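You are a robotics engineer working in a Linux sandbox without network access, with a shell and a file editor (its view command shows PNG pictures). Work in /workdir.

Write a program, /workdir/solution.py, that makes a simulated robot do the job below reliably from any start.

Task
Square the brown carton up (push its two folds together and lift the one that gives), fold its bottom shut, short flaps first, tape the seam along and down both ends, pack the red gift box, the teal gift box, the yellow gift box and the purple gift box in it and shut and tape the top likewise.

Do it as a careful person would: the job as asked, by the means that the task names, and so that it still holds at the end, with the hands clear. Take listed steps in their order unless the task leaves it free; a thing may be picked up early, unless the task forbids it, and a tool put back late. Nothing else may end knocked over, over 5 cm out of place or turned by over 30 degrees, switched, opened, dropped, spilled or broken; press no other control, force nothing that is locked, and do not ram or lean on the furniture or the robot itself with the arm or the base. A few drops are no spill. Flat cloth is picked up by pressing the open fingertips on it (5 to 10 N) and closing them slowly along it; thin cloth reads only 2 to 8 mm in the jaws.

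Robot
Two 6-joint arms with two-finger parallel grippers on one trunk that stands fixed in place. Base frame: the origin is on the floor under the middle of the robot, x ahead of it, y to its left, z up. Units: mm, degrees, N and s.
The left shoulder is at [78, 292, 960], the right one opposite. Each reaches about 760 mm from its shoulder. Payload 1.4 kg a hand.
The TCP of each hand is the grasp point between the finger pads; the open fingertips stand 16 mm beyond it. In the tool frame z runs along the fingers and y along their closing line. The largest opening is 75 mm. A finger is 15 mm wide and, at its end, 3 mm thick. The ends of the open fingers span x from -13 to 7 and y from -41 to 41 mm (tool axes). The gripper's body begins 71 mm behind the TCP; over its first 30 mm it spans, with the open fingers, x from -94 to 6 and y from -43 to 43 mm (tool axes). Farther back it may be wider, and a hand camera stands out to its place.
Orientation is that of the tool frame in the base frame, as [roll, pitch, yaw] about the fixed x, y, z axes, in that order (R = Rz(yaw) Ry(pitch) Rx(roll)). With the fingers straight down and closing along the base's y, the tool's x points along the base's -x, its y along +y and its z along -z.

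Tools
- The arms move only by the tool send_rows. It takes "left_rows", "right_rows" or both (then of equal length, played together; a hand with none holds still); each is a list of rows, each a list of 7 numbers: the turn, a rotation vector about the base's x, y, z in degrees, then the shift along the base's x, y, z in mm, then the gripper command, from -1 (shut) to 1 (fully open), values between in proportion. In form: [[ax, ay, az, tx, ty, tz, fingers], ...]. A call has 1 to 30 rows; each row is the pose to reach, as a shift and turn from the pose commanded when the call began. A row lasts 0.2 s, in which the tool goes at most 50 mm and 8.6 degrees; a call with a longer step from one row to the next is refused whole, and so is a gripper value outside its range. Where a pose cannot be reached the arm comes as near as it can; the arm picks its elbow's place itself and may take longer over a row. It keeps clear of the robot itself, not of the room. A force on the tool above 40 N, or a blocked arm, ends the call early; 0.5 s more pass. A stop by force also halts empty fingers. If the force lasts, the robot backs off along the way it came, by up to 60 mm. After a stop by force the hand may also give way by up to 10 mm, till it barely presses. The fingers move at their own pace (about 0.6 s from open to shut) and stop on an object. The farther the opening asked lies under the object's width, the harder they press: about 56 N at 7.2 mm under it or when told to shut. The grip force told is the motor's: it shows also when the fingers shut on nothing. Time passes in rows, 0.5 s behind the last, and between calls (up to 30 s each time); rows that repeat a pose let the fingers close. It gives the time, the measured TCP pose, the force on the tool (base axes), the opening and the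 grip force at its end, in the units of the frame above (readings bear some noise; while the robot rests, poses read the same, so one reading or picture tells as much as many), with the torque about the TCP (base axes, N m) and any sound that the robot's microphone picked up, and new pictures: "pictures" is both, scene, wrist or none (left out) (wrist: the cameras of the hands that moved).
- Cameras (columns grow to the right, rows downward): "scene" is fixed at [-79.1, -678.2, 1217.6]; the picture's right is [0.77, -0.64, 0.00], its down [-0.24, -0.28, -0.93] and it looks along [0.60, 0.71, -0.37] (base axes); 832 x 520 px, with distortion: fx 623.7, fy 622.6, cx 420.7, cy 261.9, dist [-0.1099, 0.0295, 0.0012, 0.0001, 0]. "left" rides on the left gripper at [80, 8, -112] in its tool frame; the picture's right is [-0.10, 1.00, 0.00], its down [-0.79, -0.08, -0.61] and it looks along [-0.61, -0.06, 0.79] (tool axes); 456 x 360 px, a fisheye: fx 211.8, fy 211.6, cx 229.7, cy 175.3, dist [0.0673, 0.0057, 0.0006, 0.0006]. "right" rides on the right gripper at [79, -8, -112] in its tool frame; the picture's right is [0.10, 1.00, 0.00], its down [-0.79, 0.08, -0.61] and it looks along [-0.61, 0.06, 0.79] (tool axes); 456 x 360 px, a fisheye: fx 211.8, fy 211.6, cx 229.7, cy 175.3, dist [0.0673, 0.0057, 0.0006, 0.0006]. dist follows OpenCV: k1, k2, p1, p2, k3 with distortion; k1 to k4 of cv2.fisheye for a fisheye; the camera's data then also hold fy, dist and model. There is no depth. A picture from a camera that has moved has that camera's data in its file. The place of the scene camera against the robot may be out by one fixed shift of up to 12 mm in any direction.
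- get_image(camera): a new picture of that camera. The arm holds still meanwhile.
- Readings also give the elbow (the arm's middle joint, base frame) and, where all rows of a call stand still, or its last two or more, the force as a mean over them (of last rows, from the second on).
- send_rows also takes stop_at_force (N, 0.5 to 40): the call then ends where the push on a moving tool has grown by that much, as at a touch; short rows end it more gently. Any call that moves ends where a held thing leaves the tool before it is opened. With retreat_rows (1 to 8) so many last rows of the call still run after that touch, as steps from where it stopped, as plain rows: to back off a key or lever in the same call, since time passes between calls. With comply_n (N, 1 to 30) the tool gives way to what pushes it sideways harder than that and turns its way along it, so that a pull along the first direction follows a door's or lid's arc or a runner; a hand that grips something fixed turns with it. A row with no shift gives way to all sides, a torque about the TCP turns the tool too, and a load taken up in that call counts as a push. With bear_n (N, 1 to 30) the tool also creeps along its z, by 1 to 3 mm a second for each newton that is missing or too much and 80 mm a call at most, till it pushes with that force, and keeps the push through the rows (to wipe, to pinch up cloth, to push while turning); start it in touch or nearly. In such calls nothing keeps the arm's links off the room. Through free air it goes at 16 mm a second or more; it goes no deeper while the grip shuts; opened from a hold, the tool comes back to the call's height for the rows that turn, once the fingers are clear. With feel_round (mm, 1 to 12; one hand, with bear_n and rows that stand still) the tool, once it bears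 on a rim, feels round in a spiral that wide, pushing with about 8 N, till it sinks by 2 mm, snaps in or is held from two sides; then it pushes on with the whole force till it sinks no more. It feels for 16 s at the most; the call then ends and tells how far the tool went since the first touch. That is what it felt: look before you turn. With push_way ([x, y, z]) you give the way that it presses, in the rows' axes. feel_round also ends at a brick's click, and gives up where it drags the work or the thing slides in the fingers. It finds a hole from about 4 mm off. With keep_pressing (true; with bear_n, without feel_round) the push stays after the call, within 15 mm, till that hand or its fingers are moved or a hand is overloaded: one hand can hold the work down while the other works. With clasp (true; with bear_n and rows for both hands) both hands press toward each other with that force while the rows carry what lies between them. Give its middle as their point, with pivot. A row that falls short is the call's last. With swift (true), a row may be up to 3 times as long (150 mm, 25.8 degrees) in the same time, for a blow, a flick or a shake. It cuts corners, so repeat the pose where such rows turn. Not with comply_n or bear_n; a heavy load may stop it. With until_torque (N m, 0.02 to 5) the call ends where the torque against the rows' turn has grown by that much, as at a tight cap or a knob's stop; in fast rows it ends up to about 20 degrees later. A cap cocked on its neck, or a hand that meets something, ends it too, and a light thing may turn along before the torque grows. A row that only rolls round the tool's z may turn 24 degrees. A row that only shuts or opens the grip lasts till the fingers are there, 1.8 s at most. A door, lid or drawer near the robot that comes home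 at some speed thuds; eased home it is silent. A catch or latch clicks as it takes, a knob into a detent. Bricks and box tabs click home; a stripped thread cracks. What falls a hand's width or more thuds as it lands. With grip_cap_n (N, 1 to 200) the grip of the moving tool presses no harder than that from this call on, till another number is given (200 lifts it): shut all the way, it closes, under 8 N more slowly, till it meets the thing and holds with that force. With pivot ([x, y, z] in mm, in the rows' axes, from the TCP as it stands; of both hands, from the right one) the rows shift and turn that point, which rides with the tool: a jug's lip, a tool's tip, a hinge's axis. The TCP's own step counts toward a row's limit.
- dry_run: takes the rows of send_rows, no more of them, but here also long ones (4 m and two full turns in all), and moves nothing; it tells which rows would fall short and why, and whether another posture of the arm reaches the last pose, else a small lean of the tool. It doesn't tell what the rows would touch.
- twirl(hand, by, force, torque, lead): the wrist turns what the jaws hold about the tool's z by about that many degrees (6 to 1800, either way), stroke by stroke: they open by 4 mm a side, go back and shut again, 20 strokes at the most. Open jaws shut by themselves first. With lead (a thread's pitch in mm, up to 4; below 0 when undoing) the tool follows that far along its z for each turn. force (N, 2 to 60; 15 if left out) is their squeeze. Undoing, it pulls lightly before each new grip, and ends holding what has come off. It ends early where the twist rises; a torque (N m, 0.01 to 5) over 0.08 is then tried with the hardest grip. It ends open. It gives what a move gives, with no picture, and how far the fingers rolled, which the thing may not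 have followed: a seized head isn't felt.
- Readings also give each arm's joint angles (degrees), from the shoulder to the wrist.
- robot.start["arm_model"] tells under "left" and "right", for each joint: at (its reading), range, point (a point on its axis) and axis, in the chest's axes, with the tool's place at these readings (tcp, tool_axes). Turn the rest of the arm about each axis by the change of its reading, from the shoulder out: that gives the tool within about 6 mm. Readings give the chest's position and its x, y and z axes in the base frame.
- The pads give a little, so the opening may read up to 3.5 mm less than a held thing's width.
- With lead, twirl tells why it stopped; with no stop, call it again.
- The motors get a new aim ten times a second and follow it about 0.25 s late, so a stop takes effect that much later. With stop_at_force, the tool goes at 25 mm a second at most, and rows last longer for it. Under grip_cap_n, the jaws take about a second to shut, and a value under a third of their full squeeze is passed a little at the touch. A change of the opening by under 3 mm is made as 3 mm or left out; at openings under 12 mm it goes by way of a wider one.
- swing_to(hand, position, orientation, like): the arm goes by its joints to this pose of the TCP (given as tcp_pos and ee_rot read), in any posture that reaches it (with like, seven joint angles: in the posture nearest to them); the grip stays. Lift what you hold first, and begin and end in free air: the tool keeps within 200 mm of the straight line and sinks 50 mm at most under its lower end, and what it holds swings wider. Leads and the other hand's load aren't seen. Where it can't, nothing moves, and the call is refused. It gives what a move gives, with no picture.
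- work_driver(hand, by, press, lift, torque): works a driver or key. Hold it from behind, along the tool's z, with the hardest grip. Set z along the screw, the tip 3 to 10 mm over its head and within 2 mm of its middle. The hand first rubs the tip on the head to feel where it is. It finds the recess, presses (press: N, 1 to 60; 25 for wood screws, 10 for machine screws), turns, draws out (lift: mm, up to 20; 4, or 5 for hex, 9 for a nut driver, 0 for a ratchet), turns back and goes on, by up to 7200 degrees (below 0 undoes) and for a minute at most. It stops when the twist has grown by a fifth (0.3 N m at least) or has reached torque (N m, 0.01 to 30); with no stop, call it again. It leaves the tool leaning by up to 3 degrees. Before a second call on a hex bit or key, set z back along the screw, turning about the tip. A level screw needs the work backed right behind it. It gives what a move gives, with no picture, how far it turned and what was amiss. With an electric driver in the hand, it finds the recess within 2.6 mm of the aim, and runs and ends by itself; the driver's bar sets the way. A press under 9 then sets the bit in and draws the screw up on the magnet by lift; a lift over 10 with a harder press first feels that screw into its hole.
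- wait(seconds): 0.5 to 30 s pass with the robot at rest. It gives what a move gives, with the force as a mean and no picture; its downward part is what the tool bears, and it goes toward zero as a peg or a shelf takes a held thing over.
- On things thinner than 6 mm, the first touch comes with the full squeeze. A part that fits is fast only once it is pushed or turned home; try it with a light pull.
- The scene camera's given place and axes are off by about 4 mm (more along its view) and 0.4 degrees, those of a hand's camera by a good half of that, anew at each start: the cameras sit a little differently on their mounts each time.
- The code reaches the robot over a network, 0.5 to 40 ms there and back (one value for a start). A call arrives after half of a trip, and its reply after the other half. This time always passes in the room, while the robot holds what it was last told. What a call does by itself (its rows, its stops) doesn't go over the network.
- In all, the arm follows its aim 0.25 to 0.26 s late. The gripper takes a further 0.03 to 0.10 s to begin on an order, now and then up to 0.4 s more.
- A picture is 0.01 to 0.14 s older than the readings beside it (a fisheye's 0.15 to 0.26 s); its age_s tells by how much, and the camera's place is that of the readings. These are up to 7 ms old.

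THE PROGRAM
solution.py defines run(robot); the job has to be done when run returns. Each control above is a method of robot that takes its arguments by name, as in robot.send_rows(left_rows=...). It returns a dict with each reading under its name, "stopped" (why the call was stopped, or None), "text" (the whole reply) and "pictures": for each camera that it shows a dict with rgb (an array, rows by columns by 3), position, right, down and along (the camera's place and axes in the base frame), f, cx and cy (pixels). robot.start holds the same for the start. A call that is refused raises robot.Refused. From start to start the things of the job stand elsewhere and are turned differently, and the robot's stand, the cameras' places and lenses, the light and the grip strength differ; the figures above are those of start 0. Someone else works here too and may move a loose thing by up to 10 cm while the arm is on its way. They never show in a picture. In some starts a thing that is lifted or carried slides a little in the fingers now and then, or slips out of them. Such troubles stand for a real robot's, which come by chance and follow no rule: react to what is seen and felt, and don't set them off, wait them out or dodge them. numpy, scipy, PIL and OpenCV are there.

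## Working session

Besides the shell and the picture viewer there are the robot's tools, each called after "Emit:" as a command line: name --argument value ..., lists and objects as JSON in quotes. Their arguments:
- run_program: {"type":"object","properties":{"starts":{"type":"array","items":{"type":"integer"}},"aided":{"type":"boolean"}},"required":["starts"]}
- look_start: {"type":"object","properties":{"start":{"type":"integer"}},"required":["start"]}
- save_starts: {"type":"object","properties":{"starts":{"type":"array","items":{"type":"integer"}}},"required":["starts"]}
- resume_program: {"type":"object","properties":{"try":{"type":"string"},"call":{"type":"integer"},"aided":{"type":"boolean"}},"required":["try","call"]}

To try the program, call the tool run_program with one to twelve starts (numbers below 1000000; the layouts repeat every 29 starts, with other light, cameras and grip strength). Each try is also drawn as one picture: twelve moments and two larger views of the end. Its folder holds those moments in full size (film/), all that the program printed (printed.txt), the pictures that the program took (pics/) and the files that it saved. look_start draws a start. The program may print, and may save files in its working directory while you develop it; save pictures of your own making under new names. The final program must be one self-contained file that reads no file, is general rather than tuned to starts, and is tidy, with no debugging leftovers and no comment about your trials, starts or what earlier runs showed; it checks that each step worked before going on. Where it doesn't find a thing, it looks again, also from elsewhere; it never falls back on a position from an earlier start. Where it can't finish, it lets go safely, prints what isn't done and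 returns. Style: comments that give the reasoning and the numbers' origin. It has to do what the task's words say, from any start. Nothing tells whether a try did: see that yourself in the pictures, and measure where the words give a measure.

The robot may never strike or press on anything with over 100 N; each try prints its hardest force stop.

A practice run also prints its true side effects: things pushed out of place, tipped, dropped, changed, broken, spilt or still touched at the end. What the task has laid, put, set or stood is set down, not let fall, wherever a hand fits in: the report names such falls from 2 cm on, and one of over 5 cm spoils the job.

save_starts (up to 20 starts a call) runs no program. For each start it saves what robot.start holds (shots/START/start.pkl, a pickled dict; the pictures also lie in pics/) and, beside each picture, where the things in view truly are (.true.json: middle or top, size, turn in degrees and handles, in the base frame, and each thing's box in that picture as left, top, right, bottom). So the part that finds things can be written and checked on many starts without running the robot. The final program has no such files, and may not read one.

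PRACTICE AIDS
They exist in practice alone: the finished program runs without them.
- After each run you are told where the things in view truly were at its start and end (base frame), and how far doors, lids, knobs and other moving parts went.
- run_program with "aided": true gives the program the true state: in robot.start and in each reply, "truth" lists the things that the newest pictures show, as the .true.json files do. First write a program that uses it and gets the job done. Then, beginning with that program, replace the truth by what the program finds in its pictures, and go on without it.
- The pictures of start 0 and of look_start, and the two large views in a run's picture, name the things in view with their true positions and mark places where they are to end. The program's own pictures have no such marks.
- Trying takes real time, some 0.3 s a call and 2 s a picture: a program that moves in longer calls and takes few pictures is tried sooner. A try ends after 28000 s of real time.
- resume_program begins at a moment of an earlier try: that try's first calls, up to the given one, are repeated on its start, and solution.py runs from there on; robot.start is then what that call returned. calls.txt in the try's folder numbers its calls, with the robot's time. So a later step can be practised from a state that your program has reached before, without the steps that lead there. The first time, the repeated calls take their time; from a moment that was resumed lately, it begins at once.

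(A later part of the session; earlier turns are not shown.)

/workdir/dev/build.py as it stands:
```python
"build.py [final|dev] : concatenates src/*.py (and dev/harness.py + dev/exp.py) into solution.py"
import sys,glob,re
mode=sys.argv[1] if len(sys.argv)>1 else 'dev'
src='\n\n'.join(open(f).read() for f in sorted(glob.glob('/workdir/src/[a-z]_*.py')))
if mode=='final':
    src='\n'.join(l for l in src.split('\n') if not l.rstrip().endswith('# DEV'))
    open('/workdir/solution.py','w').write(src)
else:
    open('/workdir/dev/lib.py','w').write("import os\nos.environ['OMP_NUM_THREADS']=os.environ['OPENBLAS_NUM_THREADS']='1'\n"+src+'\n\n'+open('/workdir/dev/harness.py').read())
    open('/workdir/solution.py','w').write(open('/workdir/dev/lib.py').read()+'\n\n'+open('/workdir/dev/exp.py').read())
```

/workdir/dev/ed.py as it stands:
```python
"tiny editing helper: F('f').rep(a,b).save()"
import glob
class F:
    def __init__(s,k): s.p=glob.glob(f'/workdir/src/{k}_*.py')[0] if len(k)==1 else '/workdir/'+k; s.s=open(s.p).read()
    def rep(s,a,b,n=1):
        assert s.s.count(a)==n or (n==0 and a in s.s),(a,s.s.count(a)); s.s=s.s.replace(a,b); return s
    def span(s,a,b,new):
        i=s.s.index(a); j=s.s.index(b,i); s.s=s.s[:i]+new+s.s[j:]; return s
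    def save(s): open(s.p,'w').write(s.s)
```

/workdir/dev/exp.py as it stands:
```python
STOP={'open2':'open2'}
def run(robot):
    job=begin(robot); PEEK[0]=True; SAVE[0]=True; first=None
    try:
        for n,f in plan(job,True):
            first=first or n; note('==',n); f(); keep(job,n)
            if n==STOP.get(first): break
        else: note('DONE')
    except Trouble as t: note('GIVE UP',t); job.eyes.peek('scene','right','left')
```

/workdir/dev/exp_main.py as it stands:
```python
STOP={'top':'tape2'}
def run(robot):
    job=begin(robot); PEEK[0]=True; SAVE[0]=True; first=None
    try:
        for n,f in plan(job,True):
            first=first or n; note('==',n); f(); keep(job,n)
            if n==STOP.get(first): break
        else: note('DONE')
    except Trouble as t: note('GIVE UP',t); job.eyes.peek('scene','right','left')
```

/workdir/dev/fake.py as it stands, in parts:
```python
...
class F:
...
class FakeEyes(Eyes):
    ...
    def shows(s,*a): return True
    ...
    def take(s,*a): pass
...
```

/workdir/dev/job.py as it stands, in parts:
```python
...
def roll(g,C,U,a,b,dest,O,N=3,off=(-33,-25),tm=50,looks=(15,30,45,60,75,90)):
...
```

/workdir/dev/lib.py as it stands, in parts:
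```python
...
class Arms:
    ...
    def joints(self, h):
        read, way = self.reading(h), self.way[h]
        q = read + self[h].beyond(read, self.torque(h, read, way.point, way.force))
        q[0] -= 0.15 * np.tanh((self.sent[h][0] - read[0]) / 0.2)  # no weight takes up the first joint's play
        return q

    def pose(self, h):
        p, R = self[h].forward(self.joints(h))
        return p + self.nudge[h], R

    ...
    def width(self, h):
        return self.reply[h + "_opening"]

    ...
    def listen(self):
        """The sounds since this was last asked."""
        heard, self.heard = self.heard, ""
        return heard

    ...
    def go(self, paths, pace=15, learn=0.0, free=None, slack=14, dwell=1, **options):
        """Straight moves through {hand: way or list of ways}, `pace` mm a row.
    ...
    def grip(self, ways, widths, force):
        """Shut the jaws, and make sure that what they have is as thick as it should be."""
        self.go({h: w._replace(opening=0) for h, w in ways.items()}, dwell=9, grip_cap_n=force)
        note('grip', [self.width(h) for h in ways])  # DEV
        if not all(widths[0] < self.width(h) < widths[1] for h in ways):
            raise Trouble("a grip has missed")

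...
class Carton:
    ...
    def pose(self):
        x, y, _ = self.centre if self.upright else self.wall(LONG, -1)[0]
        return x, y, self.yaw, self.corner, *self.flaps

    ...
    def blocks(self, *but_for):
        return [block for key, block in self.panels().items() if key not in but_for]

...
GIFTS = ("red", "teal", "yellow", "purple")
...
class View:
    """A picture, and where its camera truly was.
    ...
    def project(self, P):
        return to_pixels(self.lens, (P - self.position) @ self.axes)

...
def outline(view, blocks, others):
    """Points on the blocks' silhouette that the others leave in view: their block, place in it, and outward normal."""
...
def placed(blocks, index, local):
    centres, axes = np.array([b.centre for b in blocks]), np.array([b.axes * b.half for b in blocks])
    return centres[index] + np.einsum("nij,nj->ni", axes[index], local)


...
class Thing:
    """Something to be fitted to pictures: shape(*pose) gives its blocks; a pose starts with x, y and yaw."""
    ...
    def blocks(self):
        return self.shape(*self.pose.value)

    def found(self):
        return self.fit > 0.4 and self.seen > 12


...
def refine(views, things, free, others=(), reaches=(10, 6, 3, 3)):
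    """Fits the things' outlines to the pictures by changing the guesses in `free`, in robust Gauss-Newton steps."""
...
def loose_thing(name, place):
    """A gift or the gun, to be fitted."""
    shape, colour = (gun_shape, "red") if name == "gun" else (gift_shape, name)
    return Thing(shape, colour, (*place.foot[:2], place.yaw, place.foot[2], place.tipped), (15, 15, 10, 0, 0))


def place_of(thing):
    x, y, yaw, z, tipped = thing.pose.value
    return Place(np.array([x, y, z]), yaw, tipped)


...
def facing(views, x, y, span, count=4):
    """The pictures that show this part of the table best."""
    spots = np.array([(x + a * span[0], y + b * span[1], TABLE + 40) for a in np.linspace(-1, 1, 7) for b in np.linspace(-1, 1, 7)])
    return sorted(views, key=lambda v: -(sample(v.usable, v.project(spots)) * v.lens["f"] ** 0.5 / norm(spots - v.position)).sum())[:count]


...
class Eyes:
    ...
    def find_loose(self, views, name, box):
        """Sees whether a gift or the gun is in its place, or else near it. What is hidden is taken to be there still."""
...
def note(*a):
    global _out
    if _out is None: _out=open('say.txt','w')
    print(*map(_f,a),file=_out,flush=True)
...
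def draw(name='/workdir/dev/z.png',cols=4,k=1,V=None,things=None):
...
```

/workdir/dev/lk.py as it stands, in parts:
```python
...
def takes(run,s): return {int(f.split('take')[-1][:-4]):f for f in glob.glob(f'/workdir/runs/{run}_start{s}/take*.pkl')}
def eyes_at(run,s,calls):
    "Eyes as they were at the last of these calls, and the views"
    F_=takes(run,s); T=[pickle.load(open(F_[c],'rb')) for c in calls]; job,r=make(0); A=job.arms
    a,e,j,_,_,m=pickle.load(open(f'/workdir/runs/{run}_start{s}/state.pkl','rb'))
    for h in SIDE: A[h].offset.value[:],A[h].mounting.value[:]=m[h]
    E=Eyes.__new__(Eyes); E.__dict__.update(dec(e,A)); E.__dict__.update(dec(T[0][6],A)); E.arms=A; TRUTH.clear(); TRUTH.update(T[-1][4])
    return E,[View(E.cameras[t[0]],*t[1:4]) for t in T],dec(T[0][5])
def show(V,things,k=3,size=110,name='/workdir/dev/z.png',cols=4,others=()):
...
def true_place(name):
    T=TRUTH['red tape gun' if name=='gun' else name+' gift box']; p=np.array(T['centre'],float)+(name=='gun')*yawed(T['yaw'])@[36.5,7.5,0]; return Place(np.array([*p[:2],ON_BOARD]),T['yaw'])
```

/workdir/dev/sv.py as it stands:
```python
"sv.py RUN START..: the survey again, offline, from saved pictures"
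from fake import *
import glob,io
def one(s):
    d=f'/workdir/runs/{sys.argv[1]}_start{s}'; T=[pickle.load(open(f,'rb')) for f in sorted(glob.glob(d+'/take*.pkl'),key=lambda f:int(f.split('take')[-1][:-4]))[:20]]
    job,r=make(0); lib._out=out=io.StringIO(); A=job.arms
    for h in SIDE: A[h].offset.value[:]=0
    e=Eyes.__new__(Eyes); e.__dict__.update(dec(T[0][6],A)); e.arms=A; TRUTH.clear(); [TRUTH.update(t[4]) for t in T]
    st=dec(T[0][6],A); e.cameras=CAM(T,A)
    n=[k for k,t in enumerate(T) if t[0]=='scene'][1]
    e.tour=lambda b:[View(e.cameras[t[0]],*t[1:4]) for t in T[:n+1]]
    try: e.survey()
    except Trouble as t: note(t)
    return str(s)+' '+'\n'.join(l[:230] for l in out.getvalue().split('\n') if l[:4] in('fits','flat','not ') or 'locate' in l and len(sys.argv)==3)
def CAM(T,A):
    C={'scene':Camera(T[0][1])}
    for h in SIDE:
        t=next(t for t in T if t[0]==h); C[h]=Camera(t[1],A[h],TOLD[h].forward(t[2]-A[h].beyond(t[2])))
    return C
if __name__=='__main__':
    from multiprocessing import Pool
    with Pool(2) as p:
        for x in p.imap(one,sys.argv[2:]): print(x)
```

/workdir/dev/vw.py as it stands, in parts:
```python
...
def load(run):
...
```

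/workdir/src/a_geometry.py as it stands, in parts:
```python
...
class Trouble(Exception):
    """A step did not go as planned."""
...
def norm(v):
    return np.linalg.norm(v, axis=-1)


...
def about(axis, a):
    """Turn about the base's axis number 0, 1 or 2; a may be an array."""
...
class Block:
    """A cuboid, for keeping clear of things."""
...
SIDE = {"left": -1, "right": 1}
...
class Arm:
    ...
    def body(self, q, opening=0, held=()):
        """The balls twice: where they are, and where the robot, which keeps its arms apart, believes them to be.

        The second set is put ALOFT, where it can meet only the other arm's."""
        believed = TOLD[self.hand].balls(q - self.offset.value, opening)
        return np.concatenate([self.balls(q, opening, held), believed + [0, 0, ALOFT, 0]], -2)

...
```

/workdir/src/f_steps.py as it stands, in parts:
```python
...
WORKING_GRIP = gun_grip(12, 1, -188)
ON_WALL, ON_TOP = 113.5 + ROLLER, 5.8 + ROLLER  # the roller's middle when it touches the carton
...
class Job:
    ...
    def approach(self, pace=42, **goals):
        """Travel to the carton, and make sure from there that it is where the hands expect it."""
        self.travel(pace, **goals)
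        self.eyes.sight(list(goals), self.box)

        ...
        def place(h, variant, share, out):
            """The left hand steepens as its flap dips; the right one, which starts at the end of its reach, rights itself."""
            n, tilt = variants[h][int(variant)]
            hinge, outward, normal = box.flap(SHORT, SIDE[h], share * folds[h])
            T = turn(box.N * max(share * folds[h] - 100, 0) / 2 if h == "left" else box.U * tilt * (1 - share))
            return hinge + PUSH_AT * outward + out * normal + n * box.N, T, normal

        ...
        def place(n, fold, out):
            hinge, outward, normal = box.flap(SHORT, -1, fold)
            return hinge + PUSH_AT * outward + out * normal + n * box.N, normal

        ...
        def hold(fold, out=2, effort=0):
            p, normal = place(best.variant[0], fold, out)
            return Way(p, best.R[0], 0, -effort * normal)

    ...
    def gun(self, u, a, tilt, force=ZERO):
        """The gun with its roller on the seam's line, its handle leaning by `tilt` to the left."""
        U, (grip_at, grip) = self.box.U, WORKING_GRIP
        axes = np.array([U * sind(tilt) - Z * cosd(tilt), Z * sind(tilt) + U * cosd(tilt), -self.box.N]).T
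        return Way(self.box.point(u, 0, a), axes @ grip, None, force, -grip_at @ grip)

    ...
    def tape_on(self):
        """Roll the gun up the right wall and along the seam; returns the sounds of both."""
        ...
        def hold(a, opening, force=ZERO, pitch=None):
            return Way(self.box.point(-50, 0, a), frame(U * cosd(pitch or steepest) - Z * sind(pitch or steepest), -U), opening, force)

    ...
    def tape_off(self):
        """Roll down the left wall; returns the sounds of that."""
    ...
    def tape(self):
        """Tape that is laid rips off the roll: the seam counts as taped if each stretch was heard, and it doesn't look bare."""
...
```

View /workdir/dev/z.png

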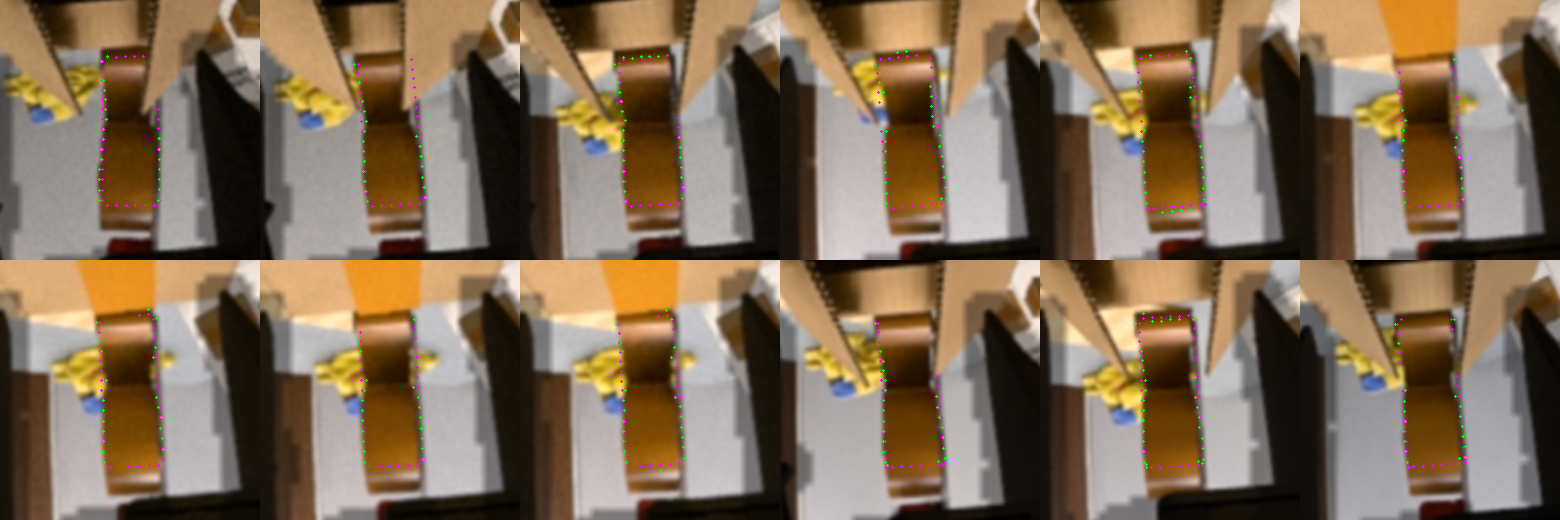

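```bash
cd /workdir/dev; python3 - <<'E'
from ed import F
F('d').rep('''COLOURS = {"brown": ((-72, -42), (0.26, 1.5), (0.1, 3)),
''','''COLOURS = {"brown": ((-72, -42), (0.26, 1.5), (0.1, 3)), "tape": ((-72, -48), (0.75, 2.5), (0.1, 3)),
''').save()
F('e').rep('''        balls = np.vstack([arms.body(h) for h in SIDE])
''','''        balls = np.vstack([arms.body(h) if h == name else arms[h].body(arms.joints(h), arms.width(h)) for h in SIDE])
''').rep('''        views = [self.take(h) for h in hands]
        for view in views:''','''        views = self.views = [self.take(h) for h in hands]
        for view in views:''').rep('''    def sees_inside(self''','''    def band_offset(self, origin, axes, box):
        """How far along its axis the held gun's roller is from where it is thought to be.

        The last sight, along the seam, shows the band of tape that runs from the roller to the roll."""
        def shape(offset, skew):
            turned = axes @ about(1, skew)
            return [Block(origin + axes[:, 2] * offset - turned[:, 0] * 70, turned, (130, 16, 48))]

        band = Thing(shape, "tape", (0, 0), (10, 3))
        refine(self.views, [band], [band.pose], box.blocks(), (12, 8, 4, 3))
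        note('band', band.pose.value, round(100 * band.fit), band.seen)  # DEV
        return band.pose.value[0] * (band.seen > 10)

    def sees_inside(self''').save()
F('f').rep('''    def follow(self, sign):''','''    def line_up(self):
        """The gun may have turned in the fingers, and beside the seam it lays no tape."""
        arms, (grip_at, grip) = self.arms, WORKING_GRIP
        p, R = arms.pose("right")
        axes = R @ grip.T
        offset = self.eyes.band_offset(p - axes @ grip_at, axes, self.box)
        if abs(offset) > 12:
            raise Trouble("the gun has slid in the fingers")
        arms.nudge["right"] = arms.nudge["right"] + 0.8 * offset * axes[:, 2]

    def follow(self, sign):''').rep('''        self.approach(left=hold(75, 75))
''','''        self.approach(left=hold(75, 75))
        self.line_up()
''').rep('''        sounds = [arms.listen()]
        arms.go({"right": [gun(ON_WALL, -2, -3, 1.5 * Z - 6 * U), gun(ON_WALL - 4, ON_TOP + 2, 0, Z - 1.5 * U), gun(ON_WALL - 26, ON_TOP + 3, 0, -U)]}, pace=6)
''','''        arms.go({"right": gun(ON_WALL, -2, -3, 1.5 * Z - 6 * U)}, pace=6)
        if "rip" not in arms.listen():
            self.tied = False
            raise Trouble("the tape doesn't stick")
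        arms.go({"right": [gun(ON_WALL - 4, ON_TOP + 2, 0, Z - 1.5 * U), gun(ON_WALL - 26, ON_TOP + 3, 0, -U)]}, pace=6)
''').rep('''        return sounds + [arms.listen()]
''','''        return arms.listen()
''').rep('''        return [arms.listen()]
''','''        return arms.listen()
''').rep('''sounds = self.tape_on() + self.tape_off()''','''sounds = self.tape_on(), self.tape_off()''').rep('''returns the sounds of both.''','''returns the sounds from the seam.''').save()
E
sed -n 40,75p fake.py | cut -c1-220
```

```text
    def swing_to(s,**k): return s.r
WIDTH={'roll_in':3.5,'stand_up':3.5,'pull_square':3.5,'pick':52,'grip_gun':22}
def watch(a):
    job=lib.JOB[0]; r=a.robot
    if not job or job.box is None: return
    B={h:a.body(h) for h in SIDE}; r.mark('gap',gap(B['left'],B['right']))
    for h,b in B.items():
        c=[clearance(b[FINGERS:],[k]) for k in job.around()]; r.mark('o'+h[0]+(str(np.argmin(c)) if min(c)<2 else ''),min(c))
        r.mark('b'+h[0],clearance(np.delete(b,np.s_[:FINGERS],0)[:23],job.box.blocks())) if job.box.upright else 0
class FakeEyes(Eyes):
    def __init__(s,robot,arms): s.robot,s.arms=robot,arms; s.places,s.boards,s.card,s.edge,s.missing={},{},[],None,set()
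    def survey(s):
        L=LAY[s.layout]; s.arms.travel(PARK,ROOM+UNSEEN)
        s.places={n:Place(np.array([*g[:2],ON_BOARD]),g[2]) for n,g in L['gifts'].items()}
        s.boards={'gift':board_block('gift',*L['gb']),'tape':board_block('tape',*L['tb'])}; s.card=card_shape(*L['card']); s.edge=L['edge']
        s.places['gun']=Place(np.array([*L['gun'][:2],ON_BOARD]),L['gun'][2]); return Carton.lying(*L['flat'],FLAT)
    def look(s,g):
        b=g[0]; p=np.array(b.pose()); p[:3]+=s.rng.normal(0,1,3)*s.noise; return b.posed(*p)
    def sight(s,*a,**k): pass
    def close_look(s,h,name,box): return s.places[name]
    def shows(s,*a): return True
    def sees_inside(s,*a): return True
    def seam_is_bare(s,*a): return 0
    def take(s,*a): pass
    def peek(s,*a): pass
def make(layout,seed=0,noise=(4,4,2),verbose=False):
    lib.Eyes=FakeEyes; r=F(); lib.JOB[0]=None; lib.Arms.log=watch
    job=Job(r); r.job=job; lib.JOB[0]=job; rng=np.random.default_rng(seed*100+layout); job.eyes.layout,job.eyes.rng,job.eyes.noise=layout,rng,np.array(noise)
    for h in SIDE:
        job.arms[h].offset.value[:]=np.clip(rng.normal(0,1,6),-1.5,1.5)*[.5,.5,.5,3.3,1.2,3.3]; job.arms.take_stock(h)
    if not verbose: lib._out=open('/dev/null','w')
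    return job,r
```

```bash
cd /workdir/dev; python3 - <<'E'
from ed import F
F('f').rep('''        arms.go({"right": gun(ON_WALL, -2, -3, 1.5 * Z - 6 * U)}, pace=6)
        if "rip"''','''        if "rip"''').rep('''[gun(ON_WALL - 4, ON_TOP + 2, 0, Z - 1.5 * U), gun(ON_WALL - 26''','''[gun(ON_WALL, -2, -3, 1.5 * Z - 6 * U), gun(ON_WALL - 4, ON_TOP + 2, 0, Z - 1.5 * U), gun(ON_WALL - 26''').save()
F('dev/fake.py').rep('''    def shows(s,*a): return True
''','''    def band_offset(s,*a): return 0
''').save()
E
sed -i "s/^STOP=.*/STOP={'pack1':'pack2'}/" exp.py; python3 build.py; grep -n "KEPT pack0" ../runs/090_start157/say.txt; cat > t32.py <<'E'
from lk import *
lib._out=sys.stdout
for s,calls in ((156,None),(157,None)):
    F_=takes('090',s); cs=sorted(F_); names={c:pickle.load(open(F_[c],'rb'))[0] for c in cs[20:48]}
    for c in [c for c in names if names[c]=='scene' and c+2 in names and names[c+2]=='left'][:6]:
        E,V,box=eyes_at('090',s,[c,c+1,c+2]); E.missing=set()
        if s==156: E.places['gun']=eyes_at('090',s,[cs[21]])[0].places['gun']
        lib._out=o=io.StringIO(); E.find_loose(V,'gun',box); t=true_place('gun'); print(s,c,E.places['gun'].foot-t.foot,round(E.places['gun'].yaw-t.yaw),'|',' '.join(l for l in o.getvalue().split('\n') if l[:5] in('check','FOUND')))
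E
python3 t32.py
```

```text
723:=== KEPT pack0 at call 423
156 62 [-0.5 -1.1  0. ] 0 | check gun [ 2.   0.1 -1.1  0.   0. ] 40 74 FOUND gun [ 635.5 -554.9    7.5  748.     0. ] 40 74
156 83 [-0.5 -1.1  0. ] 0 | check gun [ 0.6  1.  -0.6  0.   0. ] 45 77 FOUND gun [ 634.  -554.     7.9  748.     0. ] 45 77
156 104 [-0.5 -1.1  0. ] 0 | check gun [-0.9 -1.1 -0.6  0.   0. ] 36 48 FOUND gun [ 632.5 -556.1    7.9  748.     0. ] 36 48
156 126 [-0.5 -1.1  0. ] 0 | check gun [ 0.1  0.2 -0.4  0.   0. ] 37 50 FOUND gun [ 633.5 -554.8    8.1  748.     0. ] 37 50
156 151 [-0.5 -1.1  0. ] 0 | check gun [ 0.6  0.1 -0.4  0.   0. ] 39 53 FOUND gun [ 634.  -554.9    8.1  748.     0. ] 39 53
156 172 [-0.5 -1.1  0. ] 0 | check gun [ 1.5 -0.8 -0.7  0.   0. ] 36 49 FOUND gun [ 634.9 -555.8    7.8  748.     0. ] 36 49
157 53 [2.2 4.1 0. ] 0 | check gun [0.8 0.5 0.2 0.  0. ] 66 109
157 66 [2.2 4.1 0. ] 0 | check gun [0.7 0.4 0.2 0.  0. ] 69 113
157 90 [2.2 4.1 0. ] 0 | check gun [0.9 0.5 0.2 0.  0. ] 68 111
157 112 [2.3 4.1 0. ] 0 | check gun [ 0.5  2.7 -7.1  0.   0. ] 69 88
157 133 [1.8 1.4 0. ] 7 | check gun [ 0.3  2.6 -1.1  0.   0. ] 47 60 FOUND gun [ 531.4 -510.2    7.7  748.     0. ] 47 60
```

```bash
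cd /workdir/dev; cat > t33.py <<'E'
from lk import *
E,V,box=eyes_at('090',156,[104,105,106]); th=loose_thing('gun',true_place('gun')); refine(V,[th],[th.pose],box.blocks(),(6,3))
print(th.fit,th.seen,[(round(norm(v.position-th.blocks()[0].centre)),e.sought,len(e.found)) for e in LAST[2] for v in [e.view]])
show(V[:2],[th],k=3,size=230,cols=2,others=box.blocks())
E
python3 t33.py
```

```text
0.34814814814814815 47 [(938, np.int64(64), 13), (709, np.int64(64), 47), (968, np.int64(7), 0)]
```

View /workdir/dev/z.png

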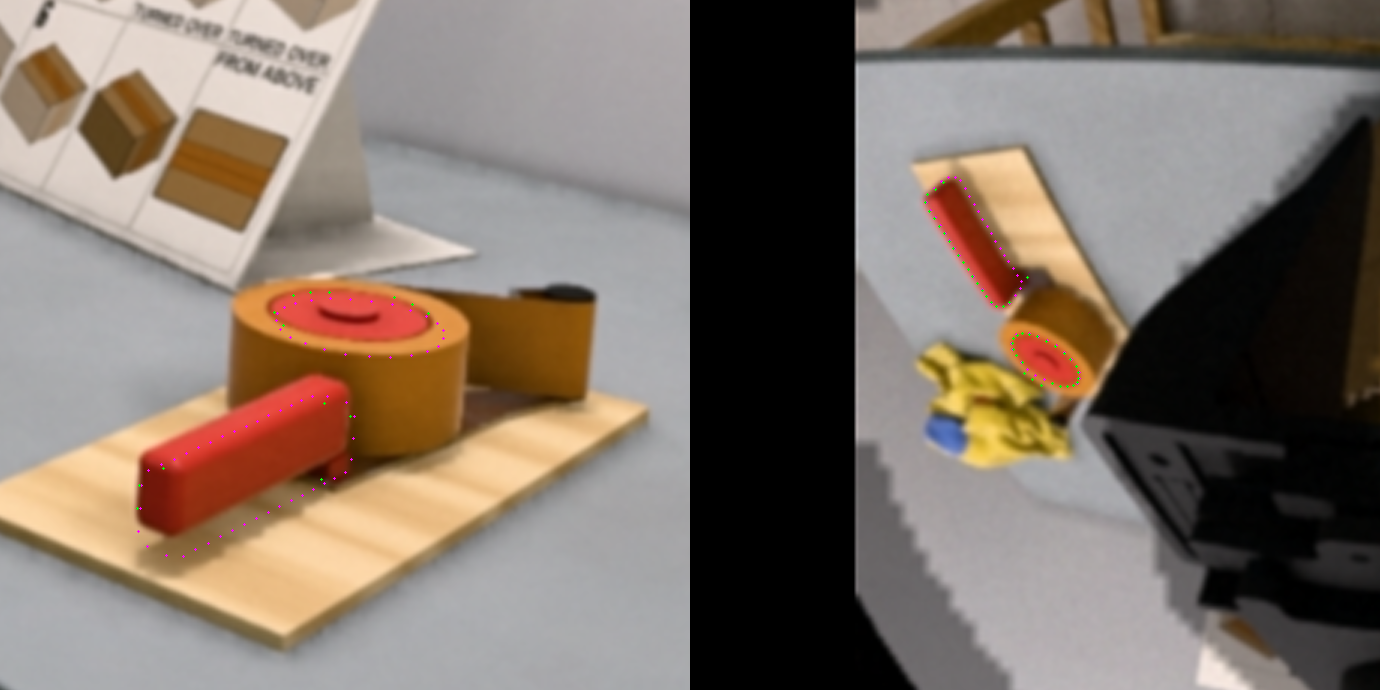

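```bash
cd /workdir/dev; grep "^scene\|^fits\|^flat\|^left \[\|^right \[" ../runs/090_start156/say.txt | cut -c1-260; cat > t33.py <<'E'
from lk import *
F_=takes('090',156); c=sorted(F_)[0]
E,V,box=eyes_at('090',156,[62]); v=View(E.cameras['scene'],*pickle.load(open(F_[c],'rb'))[1:4])
im=cv2.resize(np.clip(v.image*165,0,255).astype(np.uint8),None,fx=1.6,fy=1.6,interpolation=cv2.INTER_CUBIC)
B=[[b] for b in E.boards.values()]+[E.card]+[loose_thing(n,p).blocks() for n,p in E.places.items()]
for b in B:
    i,l,_,_=outline(v,b,())
    for u in v.project(placed(b,i,l)): cv2.circle(im,tuple(((u+.5)*1.6-.5).round().astype(int)),1,(255,0,255),-1)
cv2.imwrite('z.png',im[130:,:,::-1]); print(v.position,v.lens['f'],v.lens['dist'])
E
python3 t33.py
```

```text
left [-0.6  0.2  0.1  0.3 -2.1 -3.6] [-0.1 -0.1 -4.  -0.1 -1.1] [-0.3 -0.1 -0.  -2.9  0.1  0.4]
right [ 0.2  0.3 -0.3  1.3  0.6 -2.3] [ 0.5  1.3 -3.2  0.  -0.9] [-0.4  0.2  0.1 -2.5  1.6  0.8]
scene [-0.5  0.1  0.1 -0.2 -1.1  7.5] edge 346.0 strays [0 0 0 0 0 0 1 1 0 0 0 1 1 0 2 1 1 0 0]
fits 93 {'red': 78, 'teal': 63, 'yellow': 67, 'purple': 70, 'gun': 57, 'tape': 90, 'gift': 94, 'card': 89} card [ 779.9 -172.5   -8.5]
flat [-1.8 -0.7  0.1] red [-1.7 -0.1 -0.2] teal [-1.4  0.3  0.1] yellow [-1.6  0.1 -0.3] purple [-1.5  0.5  0.4] gun [-0.5 -1.1 -0.4] tape [-1.7 -1.4  0.1] gift [-1.1 -0.6  0. ]
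[  -70.1 -1095.3  1108.3] 633.1 [-0.1  0.   0.   0.   0. ]
```

View /workdir/dev/z.png

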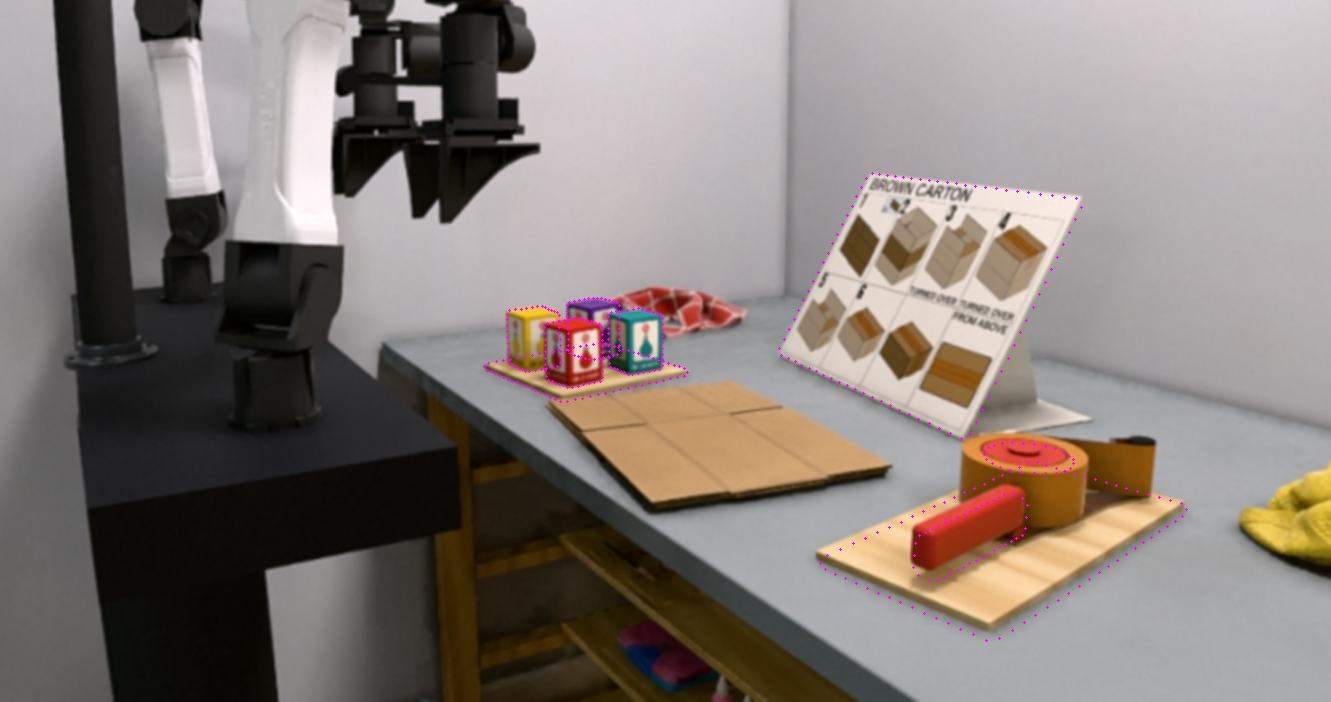

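```bash
cd /workdir/dev; python3 sv.py 090 145 146 148 151 156 157 162 163 167 169 172 | grep -o "^[0-9]* fits [0-9]*\|'gun': [0-9]*\|'tape': [0-9]*\|^flat \[[^]]*\]\|gun \[[^]]*\]" | tr '\n' ' ' | sed 's/ \([0-9]* fits\)/\n\1/g'; python3 - <<'E'
from ed import F
F('e').rep('''        x, y, yaw = things["gun"].pose.value[:3]
''','''        refine(views, [flat, *things.values()], [flat.pose, *(t.pose for t in things.values()), *calibration], reaches=(9, 6, 3))
        x, y, yaw = things["gun"].pose.value[:3]
''').save()
E
python3 build.py; echo; echo; python3 sv.py 090 145 146 148 151 156 157 160 162 163 167 169 172 | grep -o "^[0-9]* fits [0-9]*\|'gun': [0-9]*\|'tape': [0-9]*\|^flat \[[^]]*\]\|gun \[[^]]*\]" | tr '\n' ' ' | sed 's/ \([0-9]* fits\)/\n\1/g'
```

```text
145 fits 93 'gun': 59 'tape': 93 flat [-1.9  2.   0. ] gun [-1.3  2.4  0.2]
146 fits 91 'gun': 61 'tape': 94 flat [-0.5 -0.2  0. ] gun [-0.   0.5 -0.2]
148 fits 90 'gun': 62 'tape': 95 flat [-0.4 -0.1  0. ] gun [ 1.1 -0.2 -0.5]
151 fits 95 'gun': 69 'tape': 93 flat [-2.1 -1.4  0. ] gun [-1.1 -1.2  0.5]
156 fits 93 'gun': 56 'tape': 90 flat [-1.8 -0.4  0.2] gun [-0.3 -0.8 -0.4]
157 fits 89 'gun': 58 'tape': 97 flat [ 2.   2.4 -0. ] gun [ 2.3  4.1 -0.2]
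162 fits 95 'gun': 71 'tape': 93 flat [-1.4  2.   0.4] gun [1.  1.9 0.3]
163 fits 90 'gun': 71 'tape': 97 flat [-0.7  2.3 -0.2] gun [-0.8  3.  -0.4]
167 fits 94 'gun': 61 'tape': 97 flat [-1.9  1.5  0.1] gun [0.2 2.4 0. ]
169 fits 94 'gun': 65 'tape': 80 flat [-1.2  0.  -0.1] gun [-1.4 -0.9 -0.5]
172 fits 93 'gun': 64 'tape': 88 flat [-2.4 -0.8 -0.2] gun [-3.  -0.2 -0.5] 

145 fits 93 'gun': 58 'tape': 93 flat [-1.9  2.   0. ] gun [-1.2  2.4  0.2]
146 fits 91 'gun': 61 'tape': 94 flat [-0.5 -0.1  0.1] gun [-0.   0.6 -0.1]
148 fits 90 'gun': 61 'tape': 96 flat [-0.5 -0.2  0.1] gun [ 1.1 -0.1 -0.5]
151 fits 95 'gun': 69 'tape': 93 flat [-2.1 -1.5  0. ] gun [-1.1 -1.3  0.5]
156 fits 93 'gun': 56 'tape': 90 flat [-1.7 -0.6  0.1] gun [-0.3 -1.  -0.5]
157 fits 89 'gun': 59 'tape': 97 flat [2.  2.3 0. ] gun [ 2.4  4.1 -0.2]
160 fits 70 'gun': 58 'tape': 63 flat [-5.7 -5.  -0.2] gun [-6.4 -4.4  0.2]
162 fits 95 'gun': 71 'tape': 93 flat [-1.4  2.1  0.4] gun [1.1 2.  0.3]
163 fits 90 'gun': 71 'tape': 97 flat [-0.8  2.3 -0.2] gun [-0.9  2.9 -0.4]
167 fits 94 'gun': 62 'tape': 97 flat [-2.1  1.5  0.1] gun [0.  2.4 0. ]
169 fits 94 'gun': 65 'tape': 80 flat [-1.   0.3 -0.1] gun [-1.1 -0.6 -0.5]
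172 fits 93 'gun': 64 'tape': 88 flat [-2.4 -0.7 -0.2] gun [-3.  -0.1 -0.5] 
```

```bash
cd /workdir/dev; cat > t34.py <<'E'
from sv import *
import lk
old=lib.refine; N=[0]
def spy(views,things,free,others=(),reaches=(10,6,3,3)):
    old(views,things,free,others,reaches)
    if len(views)>10 and len(things)>1:
        v=views[0]; out=[]
        for e in LAST[2]:
            if e.view is v:
                m=((v.project(placed(e.thing.blocks(),e.index,e.local))-e.found)*e.normal).sum(1); out.append(f'{e.thing.colour}:{(abs(m)<1.5).sum()}/{e.sought}')
        print(v.camera.error.value,out)
        N[0]+=1; draw(f'/workdir/dev/m{N[0]}.png',1,3,V=[v])
lib.refine=spy
one(sys.argv[2])
E
python3 t34.py 090 156; python3 t34.py 090 146;python3 t34.py 090 157
```

```text
[-0.3  0.3 -0.2  0.   9.4  1. ] ['brown:117/128', 'red:36/42', 'teal:26/42', 'yellow:23/31', 'purple:12/17', 'red:20/64']
[-0.5  0.1  0.  -0.2 -0.9  7.5] ['brown:94/128', 'red:25/30', 'teal:17/30', 'yellow:15/22', 'purple:12/16', 'brown:35/35', 'brown:32/49']
[ 0.4 -0.  -0.1 -6.1 -4.1 -1.5] ['brown:78/116', 'red:32/42', 'teal:19/23', 'yellow:33/42', 'purple:23/29', 'red:44/64']
[ 0.3 -0.  -0.  -4.8 -2.3 -2.1] ['brown:81/112', 'red:25/31', 'teal:16/19', 'yellow:26/36', 'purple:16/22', 'brown:40/40', 'brown:32/33']
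[ 0.1  0.1 -0.2 -4.4  3.7 -2.8] ['brown:83/125', 'red:36/42', 'teal:30/42', 'yellow:20/30', 'purple:16/20', 'red:45/64']
[ 0.   0.  -0.1 -2.2  6.4 -3.7] ['brown:69/122', 'red:37/42', 'teal:24/36', 'yellow:18/28', 'purple:14/17', 'brown:38/40', 'brown:38/38']
```

```bash
cd /workdir/dev; python3 - <<'E'
from ed import F
F('e').rep('''        refine(views, [flat, *things.values()], [flat.pose, *(t.pose for t in things.values()), *calibration], reaches=(9, 6, 3))
''','').rep('''        self.places = {name: place_of(things[name]) for name in (*GIFTS, "gun")}
''','''        # A low fixed camera sees the boards' rims, which mislead it: so it is fitted once more without them.
        refine(views[:1], [flat] + [things[name] for name in (*GIFTS, "gun")], [views[0].camera.error], reaches=(14, 10, 6, 3))
        self.places = {name: place_of(things[name]) for name in (*GIFTS, "gun")}
''').save()
E
python3 build.py; sed -i 's/len(views)>10 and len(things)>1/len(things)>5 and (len(views)==1 or 0)/; s/; draw.*$//' t34.py; for s in 156 146 157 145 162 160; do python3 t34.py 090 $s; done
```

```text
[  0.1  -0.    0.   -1.2 -11.   -6.2] ['brown:94/127', 'red:37/42', 'teal:23/42', 'yellow:24/31', 'purple:13/17', 'red:43/64']
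[ 0.4  0.1 -0.  -7.6 -4.  -1.6] ['brown:77/116', 'red:32/42', 'teal:19/23', 'yellow:33/42', 'purple:23/29', 'red:45/64']
[ 0.1  0.2 -0.1 -6.3  6.  -3.5] ['brown:75/125', 'red:36/42', 'teal:30/42', 'yellow:21/30', 'purple:16/20', 'red:45/64']
[ 0.6  0.2 -0.2 -0.2 -7.6 -3.5] ['brown:76/123', 'red:37/42', 'teal:15/17', 'yellow:34/42', 'purple:26/31', 'red:40/64']
[ -0.2  -0.1   0.4   0.1  -0.4 -12.2] ['brown:148/152', 'red:35/35', 'teal:26/42', 'yellow:38/42', 'purple:31/42', 'red:37/47']
[-0.1 -0.1  0.2  0.1  3.4 -3.8] ['brown:108/110', 'red:39/42', 'teal:38/42', 'yellow:39/42', 'purple:33/42', 'red:47/64']
```

Emit:
resume_program --try "090_start157" --call 423 --aided true

```text
start 157: the program ran to its end; ended at 1024 s after 115 calls; force stops 0; side effects: none; picture: runs/096_start157/film.png
truly, at the start (base frame, mm): brown carton middle [403.0, -191.0, 742.0], turned -79.0 degrees; red gift box middle [380.0, 2.0, 786.0], turned 3.0 degrees; brown carton inside top [359.0, -200.0, 818.0], turned -79.0 degrees; teal gift box middle [480.0, 2.0, 786.0], turned -4.0 degrees; yellow gift box middle [380.0, 102.0, 786.0], turned -2.0 degrees; purple gift box middle [480.0, 102.0, 786.0], turned 5.0 degrees; brown carton left bottom flap middle [313.0, -173.0, 748.0], turned to 0.0 degrees (shut 90.0, open 0.0); brown carton front bottom flap middle [316.0, -208.0, 742.0], turned to 0.0 degrees (shut 90.0, open 0.0); brown carton left wall middle [396.0, -157.0, 748.0], turned to 2.0 degrees (shut 90.0, open 0.0); gift board middle [430.0, 52.0, 744.0], turned 0.0 degrees; brown carton left top flap middle [480.0, -140.0, 748.0], turned to 0.0 degrees (shut 90.0, open 0.0); brown carton back bottom flap middle [345.0, -355.0, 751.0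], turned to 0.0 degrees (shut 90.0, open 0.0); brown carton front top flap middle [490.0, -174.0, 742.0], turned to 0.0 degrees (shut 90.0, open 0.0); brown carton back wall middle [432.0, -338.0, 751.0], turned to 178.0 degrees (shut 90.0, open 0.0); brown carton right bottom flap middle [356.0, -389.0, 744.0], turned to -0.0 degrees (shut 90.0, open 0.0); brown carton right wall middle [439.0, -373.0, 744.0], turned to 2.0 degrees (shut 90.0, open 0.0)
truly, at the end (base frame, mm): brown carton middle [542.0, -181.0, 792.0], turned -54.0 degrees; teal gift box middle [511.0, -200.0, 782.0], turned -53.0 degrees; yellow gift box middle [369.0, 23.0, 786.0], turned 120.0 degrees; purple gift box middle [480.0, 102.0, 786.0], turned 5.0 degrees; brown carton left top flap middle [415.0, -138.0, 877.0], turned to -0.4 degrees (shut 90.0, open 0.0); brown carton back top flap middle [422.0, -276.0, 881.0], turned to 0.9 degrees (shut 90.0, open 0.0); brown carton left wall middle [415.0, -138.0, 792.0], turned to 87.9 degrees (shut 90.0, open 0.0); brown carton back wall middle [421.0, -276.0, 792.0], turned to 92.1 degrees (shut 90.0, open 0.0); brown carton front top flap middle [542.0, -181.0, 881.0], turned to 0.3 degrees (shut 90.0, open 0.0); gift board middle [430.0, 52.0, 744.0], turned 0.0 degrees; brown carton back bottom flap middle [452.0, -253.0, 742.0], turned to 90.1 degrees (shut 90.0, open 0.0); brown carton right top flap middle [548.0, -318.0, 877.0], turned to 0.7 degrees (shut 90.0, open 0.0); brown carton right wall middle [548.0, -319.0, 792.0], turned to 87.9 degrees (shut 90.0, open 0.0)
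truly, parts that move: brown carton left bottom flap turns from 90 (shut) to 0 (open) degrees: 0 at the start, -0.7 to 156.5 on the way, 89.8 at the end; brown carton front bottom flap turns from 90 (shut) to 0 (open) degrees: 0 at the start, -1.1 to 90.4 on the way, 90.1 at the end; brown carton left wall turns from 90 (shut) to 0 (open) degrees: 2 at the start, 2 to 135 on the way, 87.9 at the end; brown carton left top flap turns from 90 (shut) to 0 (open) degrees: 0 at the start, -0.5 to 0 on the way, -0.4 at the end; brown carton back bottom flap turns from 90 (shut) to 0 (open) degrees: 0 at the start, -14.1 to 90.4 on the way, 90.1 at the end; brown carton front top flap turns from 90 (shut) to 0 (open) degrees: 0 at the start, -13 to 11.1 on the way, 0.3 at the end; brown carton back wall turns from 90 (shut) to 0 (open) degrees: 178 at the start, 45 to 178 on the way, 92.1 at the end; brown carton right bottom flap turns from 90 (shut) to 0 (open) degrees: -0 at the start, -5.3 to 150.2 on the way, 89.8 at the end
Trouble: not where it was: teal
```

```bash
cd /workdir; grep "FOUND\|TROUBLE\|^close\|^== \|^inside" runs/096_start157/say.txt | cut -c1-90; cd dev; cp exp_main.py exp.py; cat exp.py | head -2; python3 build.py; rm -rf snap/*; python3 all.py 3,12
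```

```text
== pack1
close teal [ 0.2 -2.1  0.   0.   0. ] 100 42 42
close teal [-2.7  1.3  0.3  0.   0. ] 7 3 42
TROUBLE not where it was: teal
FOUND teal [423.1  23.9  83.9 748.    0. ] 51 99
FOUND purple [482.1 104.    5.8 748.    0. ] 49 86
== pack1
close teal [-0.4 -0.6  0.3  0.   0. ] 86 36 42
close teal [0.  0.9 0.3 0.  0. ] 88 37 42
== pack1
close teal [-1.1 -1.8 -0.1  0.   0. ] 90 38 42
close teal [-0.3  0.1 -0.2  0.   0. ] 90 38 42
inside teal 2907.8
== pack2
close yellow [-2.  -0.2  0.1  0.   0. ] 88 37 42
close yellow [-0.   0.1  0.5  0.   0. ] 88 37 42
STOP={'top':'tape2'}
def run(robot):
3 [953s cpu59] long:ol1-7
12 [962s cpu67] long:ol1-8
```

```bash
cd /workdir/dev; python3 - <<'E'
from ed import F
F('e').rep('''        best = loose_thing(name, place)
        refine(facing(views, *place.foot[:2], (50, 50), 6), [best], [best.pose], others, (6, 3))
''','''
        def fitted(thing):
            near = facing(views, *thing.pose.value[:2], (50, 50), 6)
            refine(near, [thing], [thing.pose] + [v.stray for v in near], others, (6, 3))
            return thing

        best = fitted(loose_thing(name, place))
''').rep('''                refine(facing(views, *thing.pose.value[:2], (50, 50), 6), [thing], [thing.pose], others, (6, 3))
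                if thing.found() and''','''                if fitted(thing).found() and''').save()
E
python3 build.py; cat > t32.py <<'E'
from lk import *
F_=takes('096',157); cs=sorted(F_); names=[pickle.load(open(F_[c],'rb'))[0] for c in cs]; k=[i for i,n in enumerate(names) if n=='scene']
E,V,box=eyes_at('096',157,cs[k[1]:k[2]+1]); lib._out=sys.stdout; print(len(V),E.missing)
for n in E.places: E.find_loose(V,n,box); print('  ->',E.places[n].foot-true_place(n).foot)
E
python3 t32.py
```

```text
15 {'teal'}
check teal [-2.1 -5.7 -8.   0.   0. ] 7 12
search teal [427.9  27.4  85.9] 17.9
  locate teal [423.3  23.6  83.5 748.    0. ] 49 75
search teal [439.9  27.4  -4.1] 11.0
  locate teal [435.4  28.3   4.7 748.   90. ] 21 29
FOUND teal [423.5  23.4  83.8 748.    0. ] 54 105
  -> [1.5 0.4 0. ]
check yellow [-0.5 -1.3  0.1  0.   0. ] 73 128
  -> [1.4 2.8 0. ]
check purple [ 1.2 -2.7 -0.2  0.   0. ] 54 96
  -> [1.7 3.5 0. ]
check gun [-1.   1.5  0.4  0.   0. ] 69 186
  -> [3.  3.2 0. ]
```

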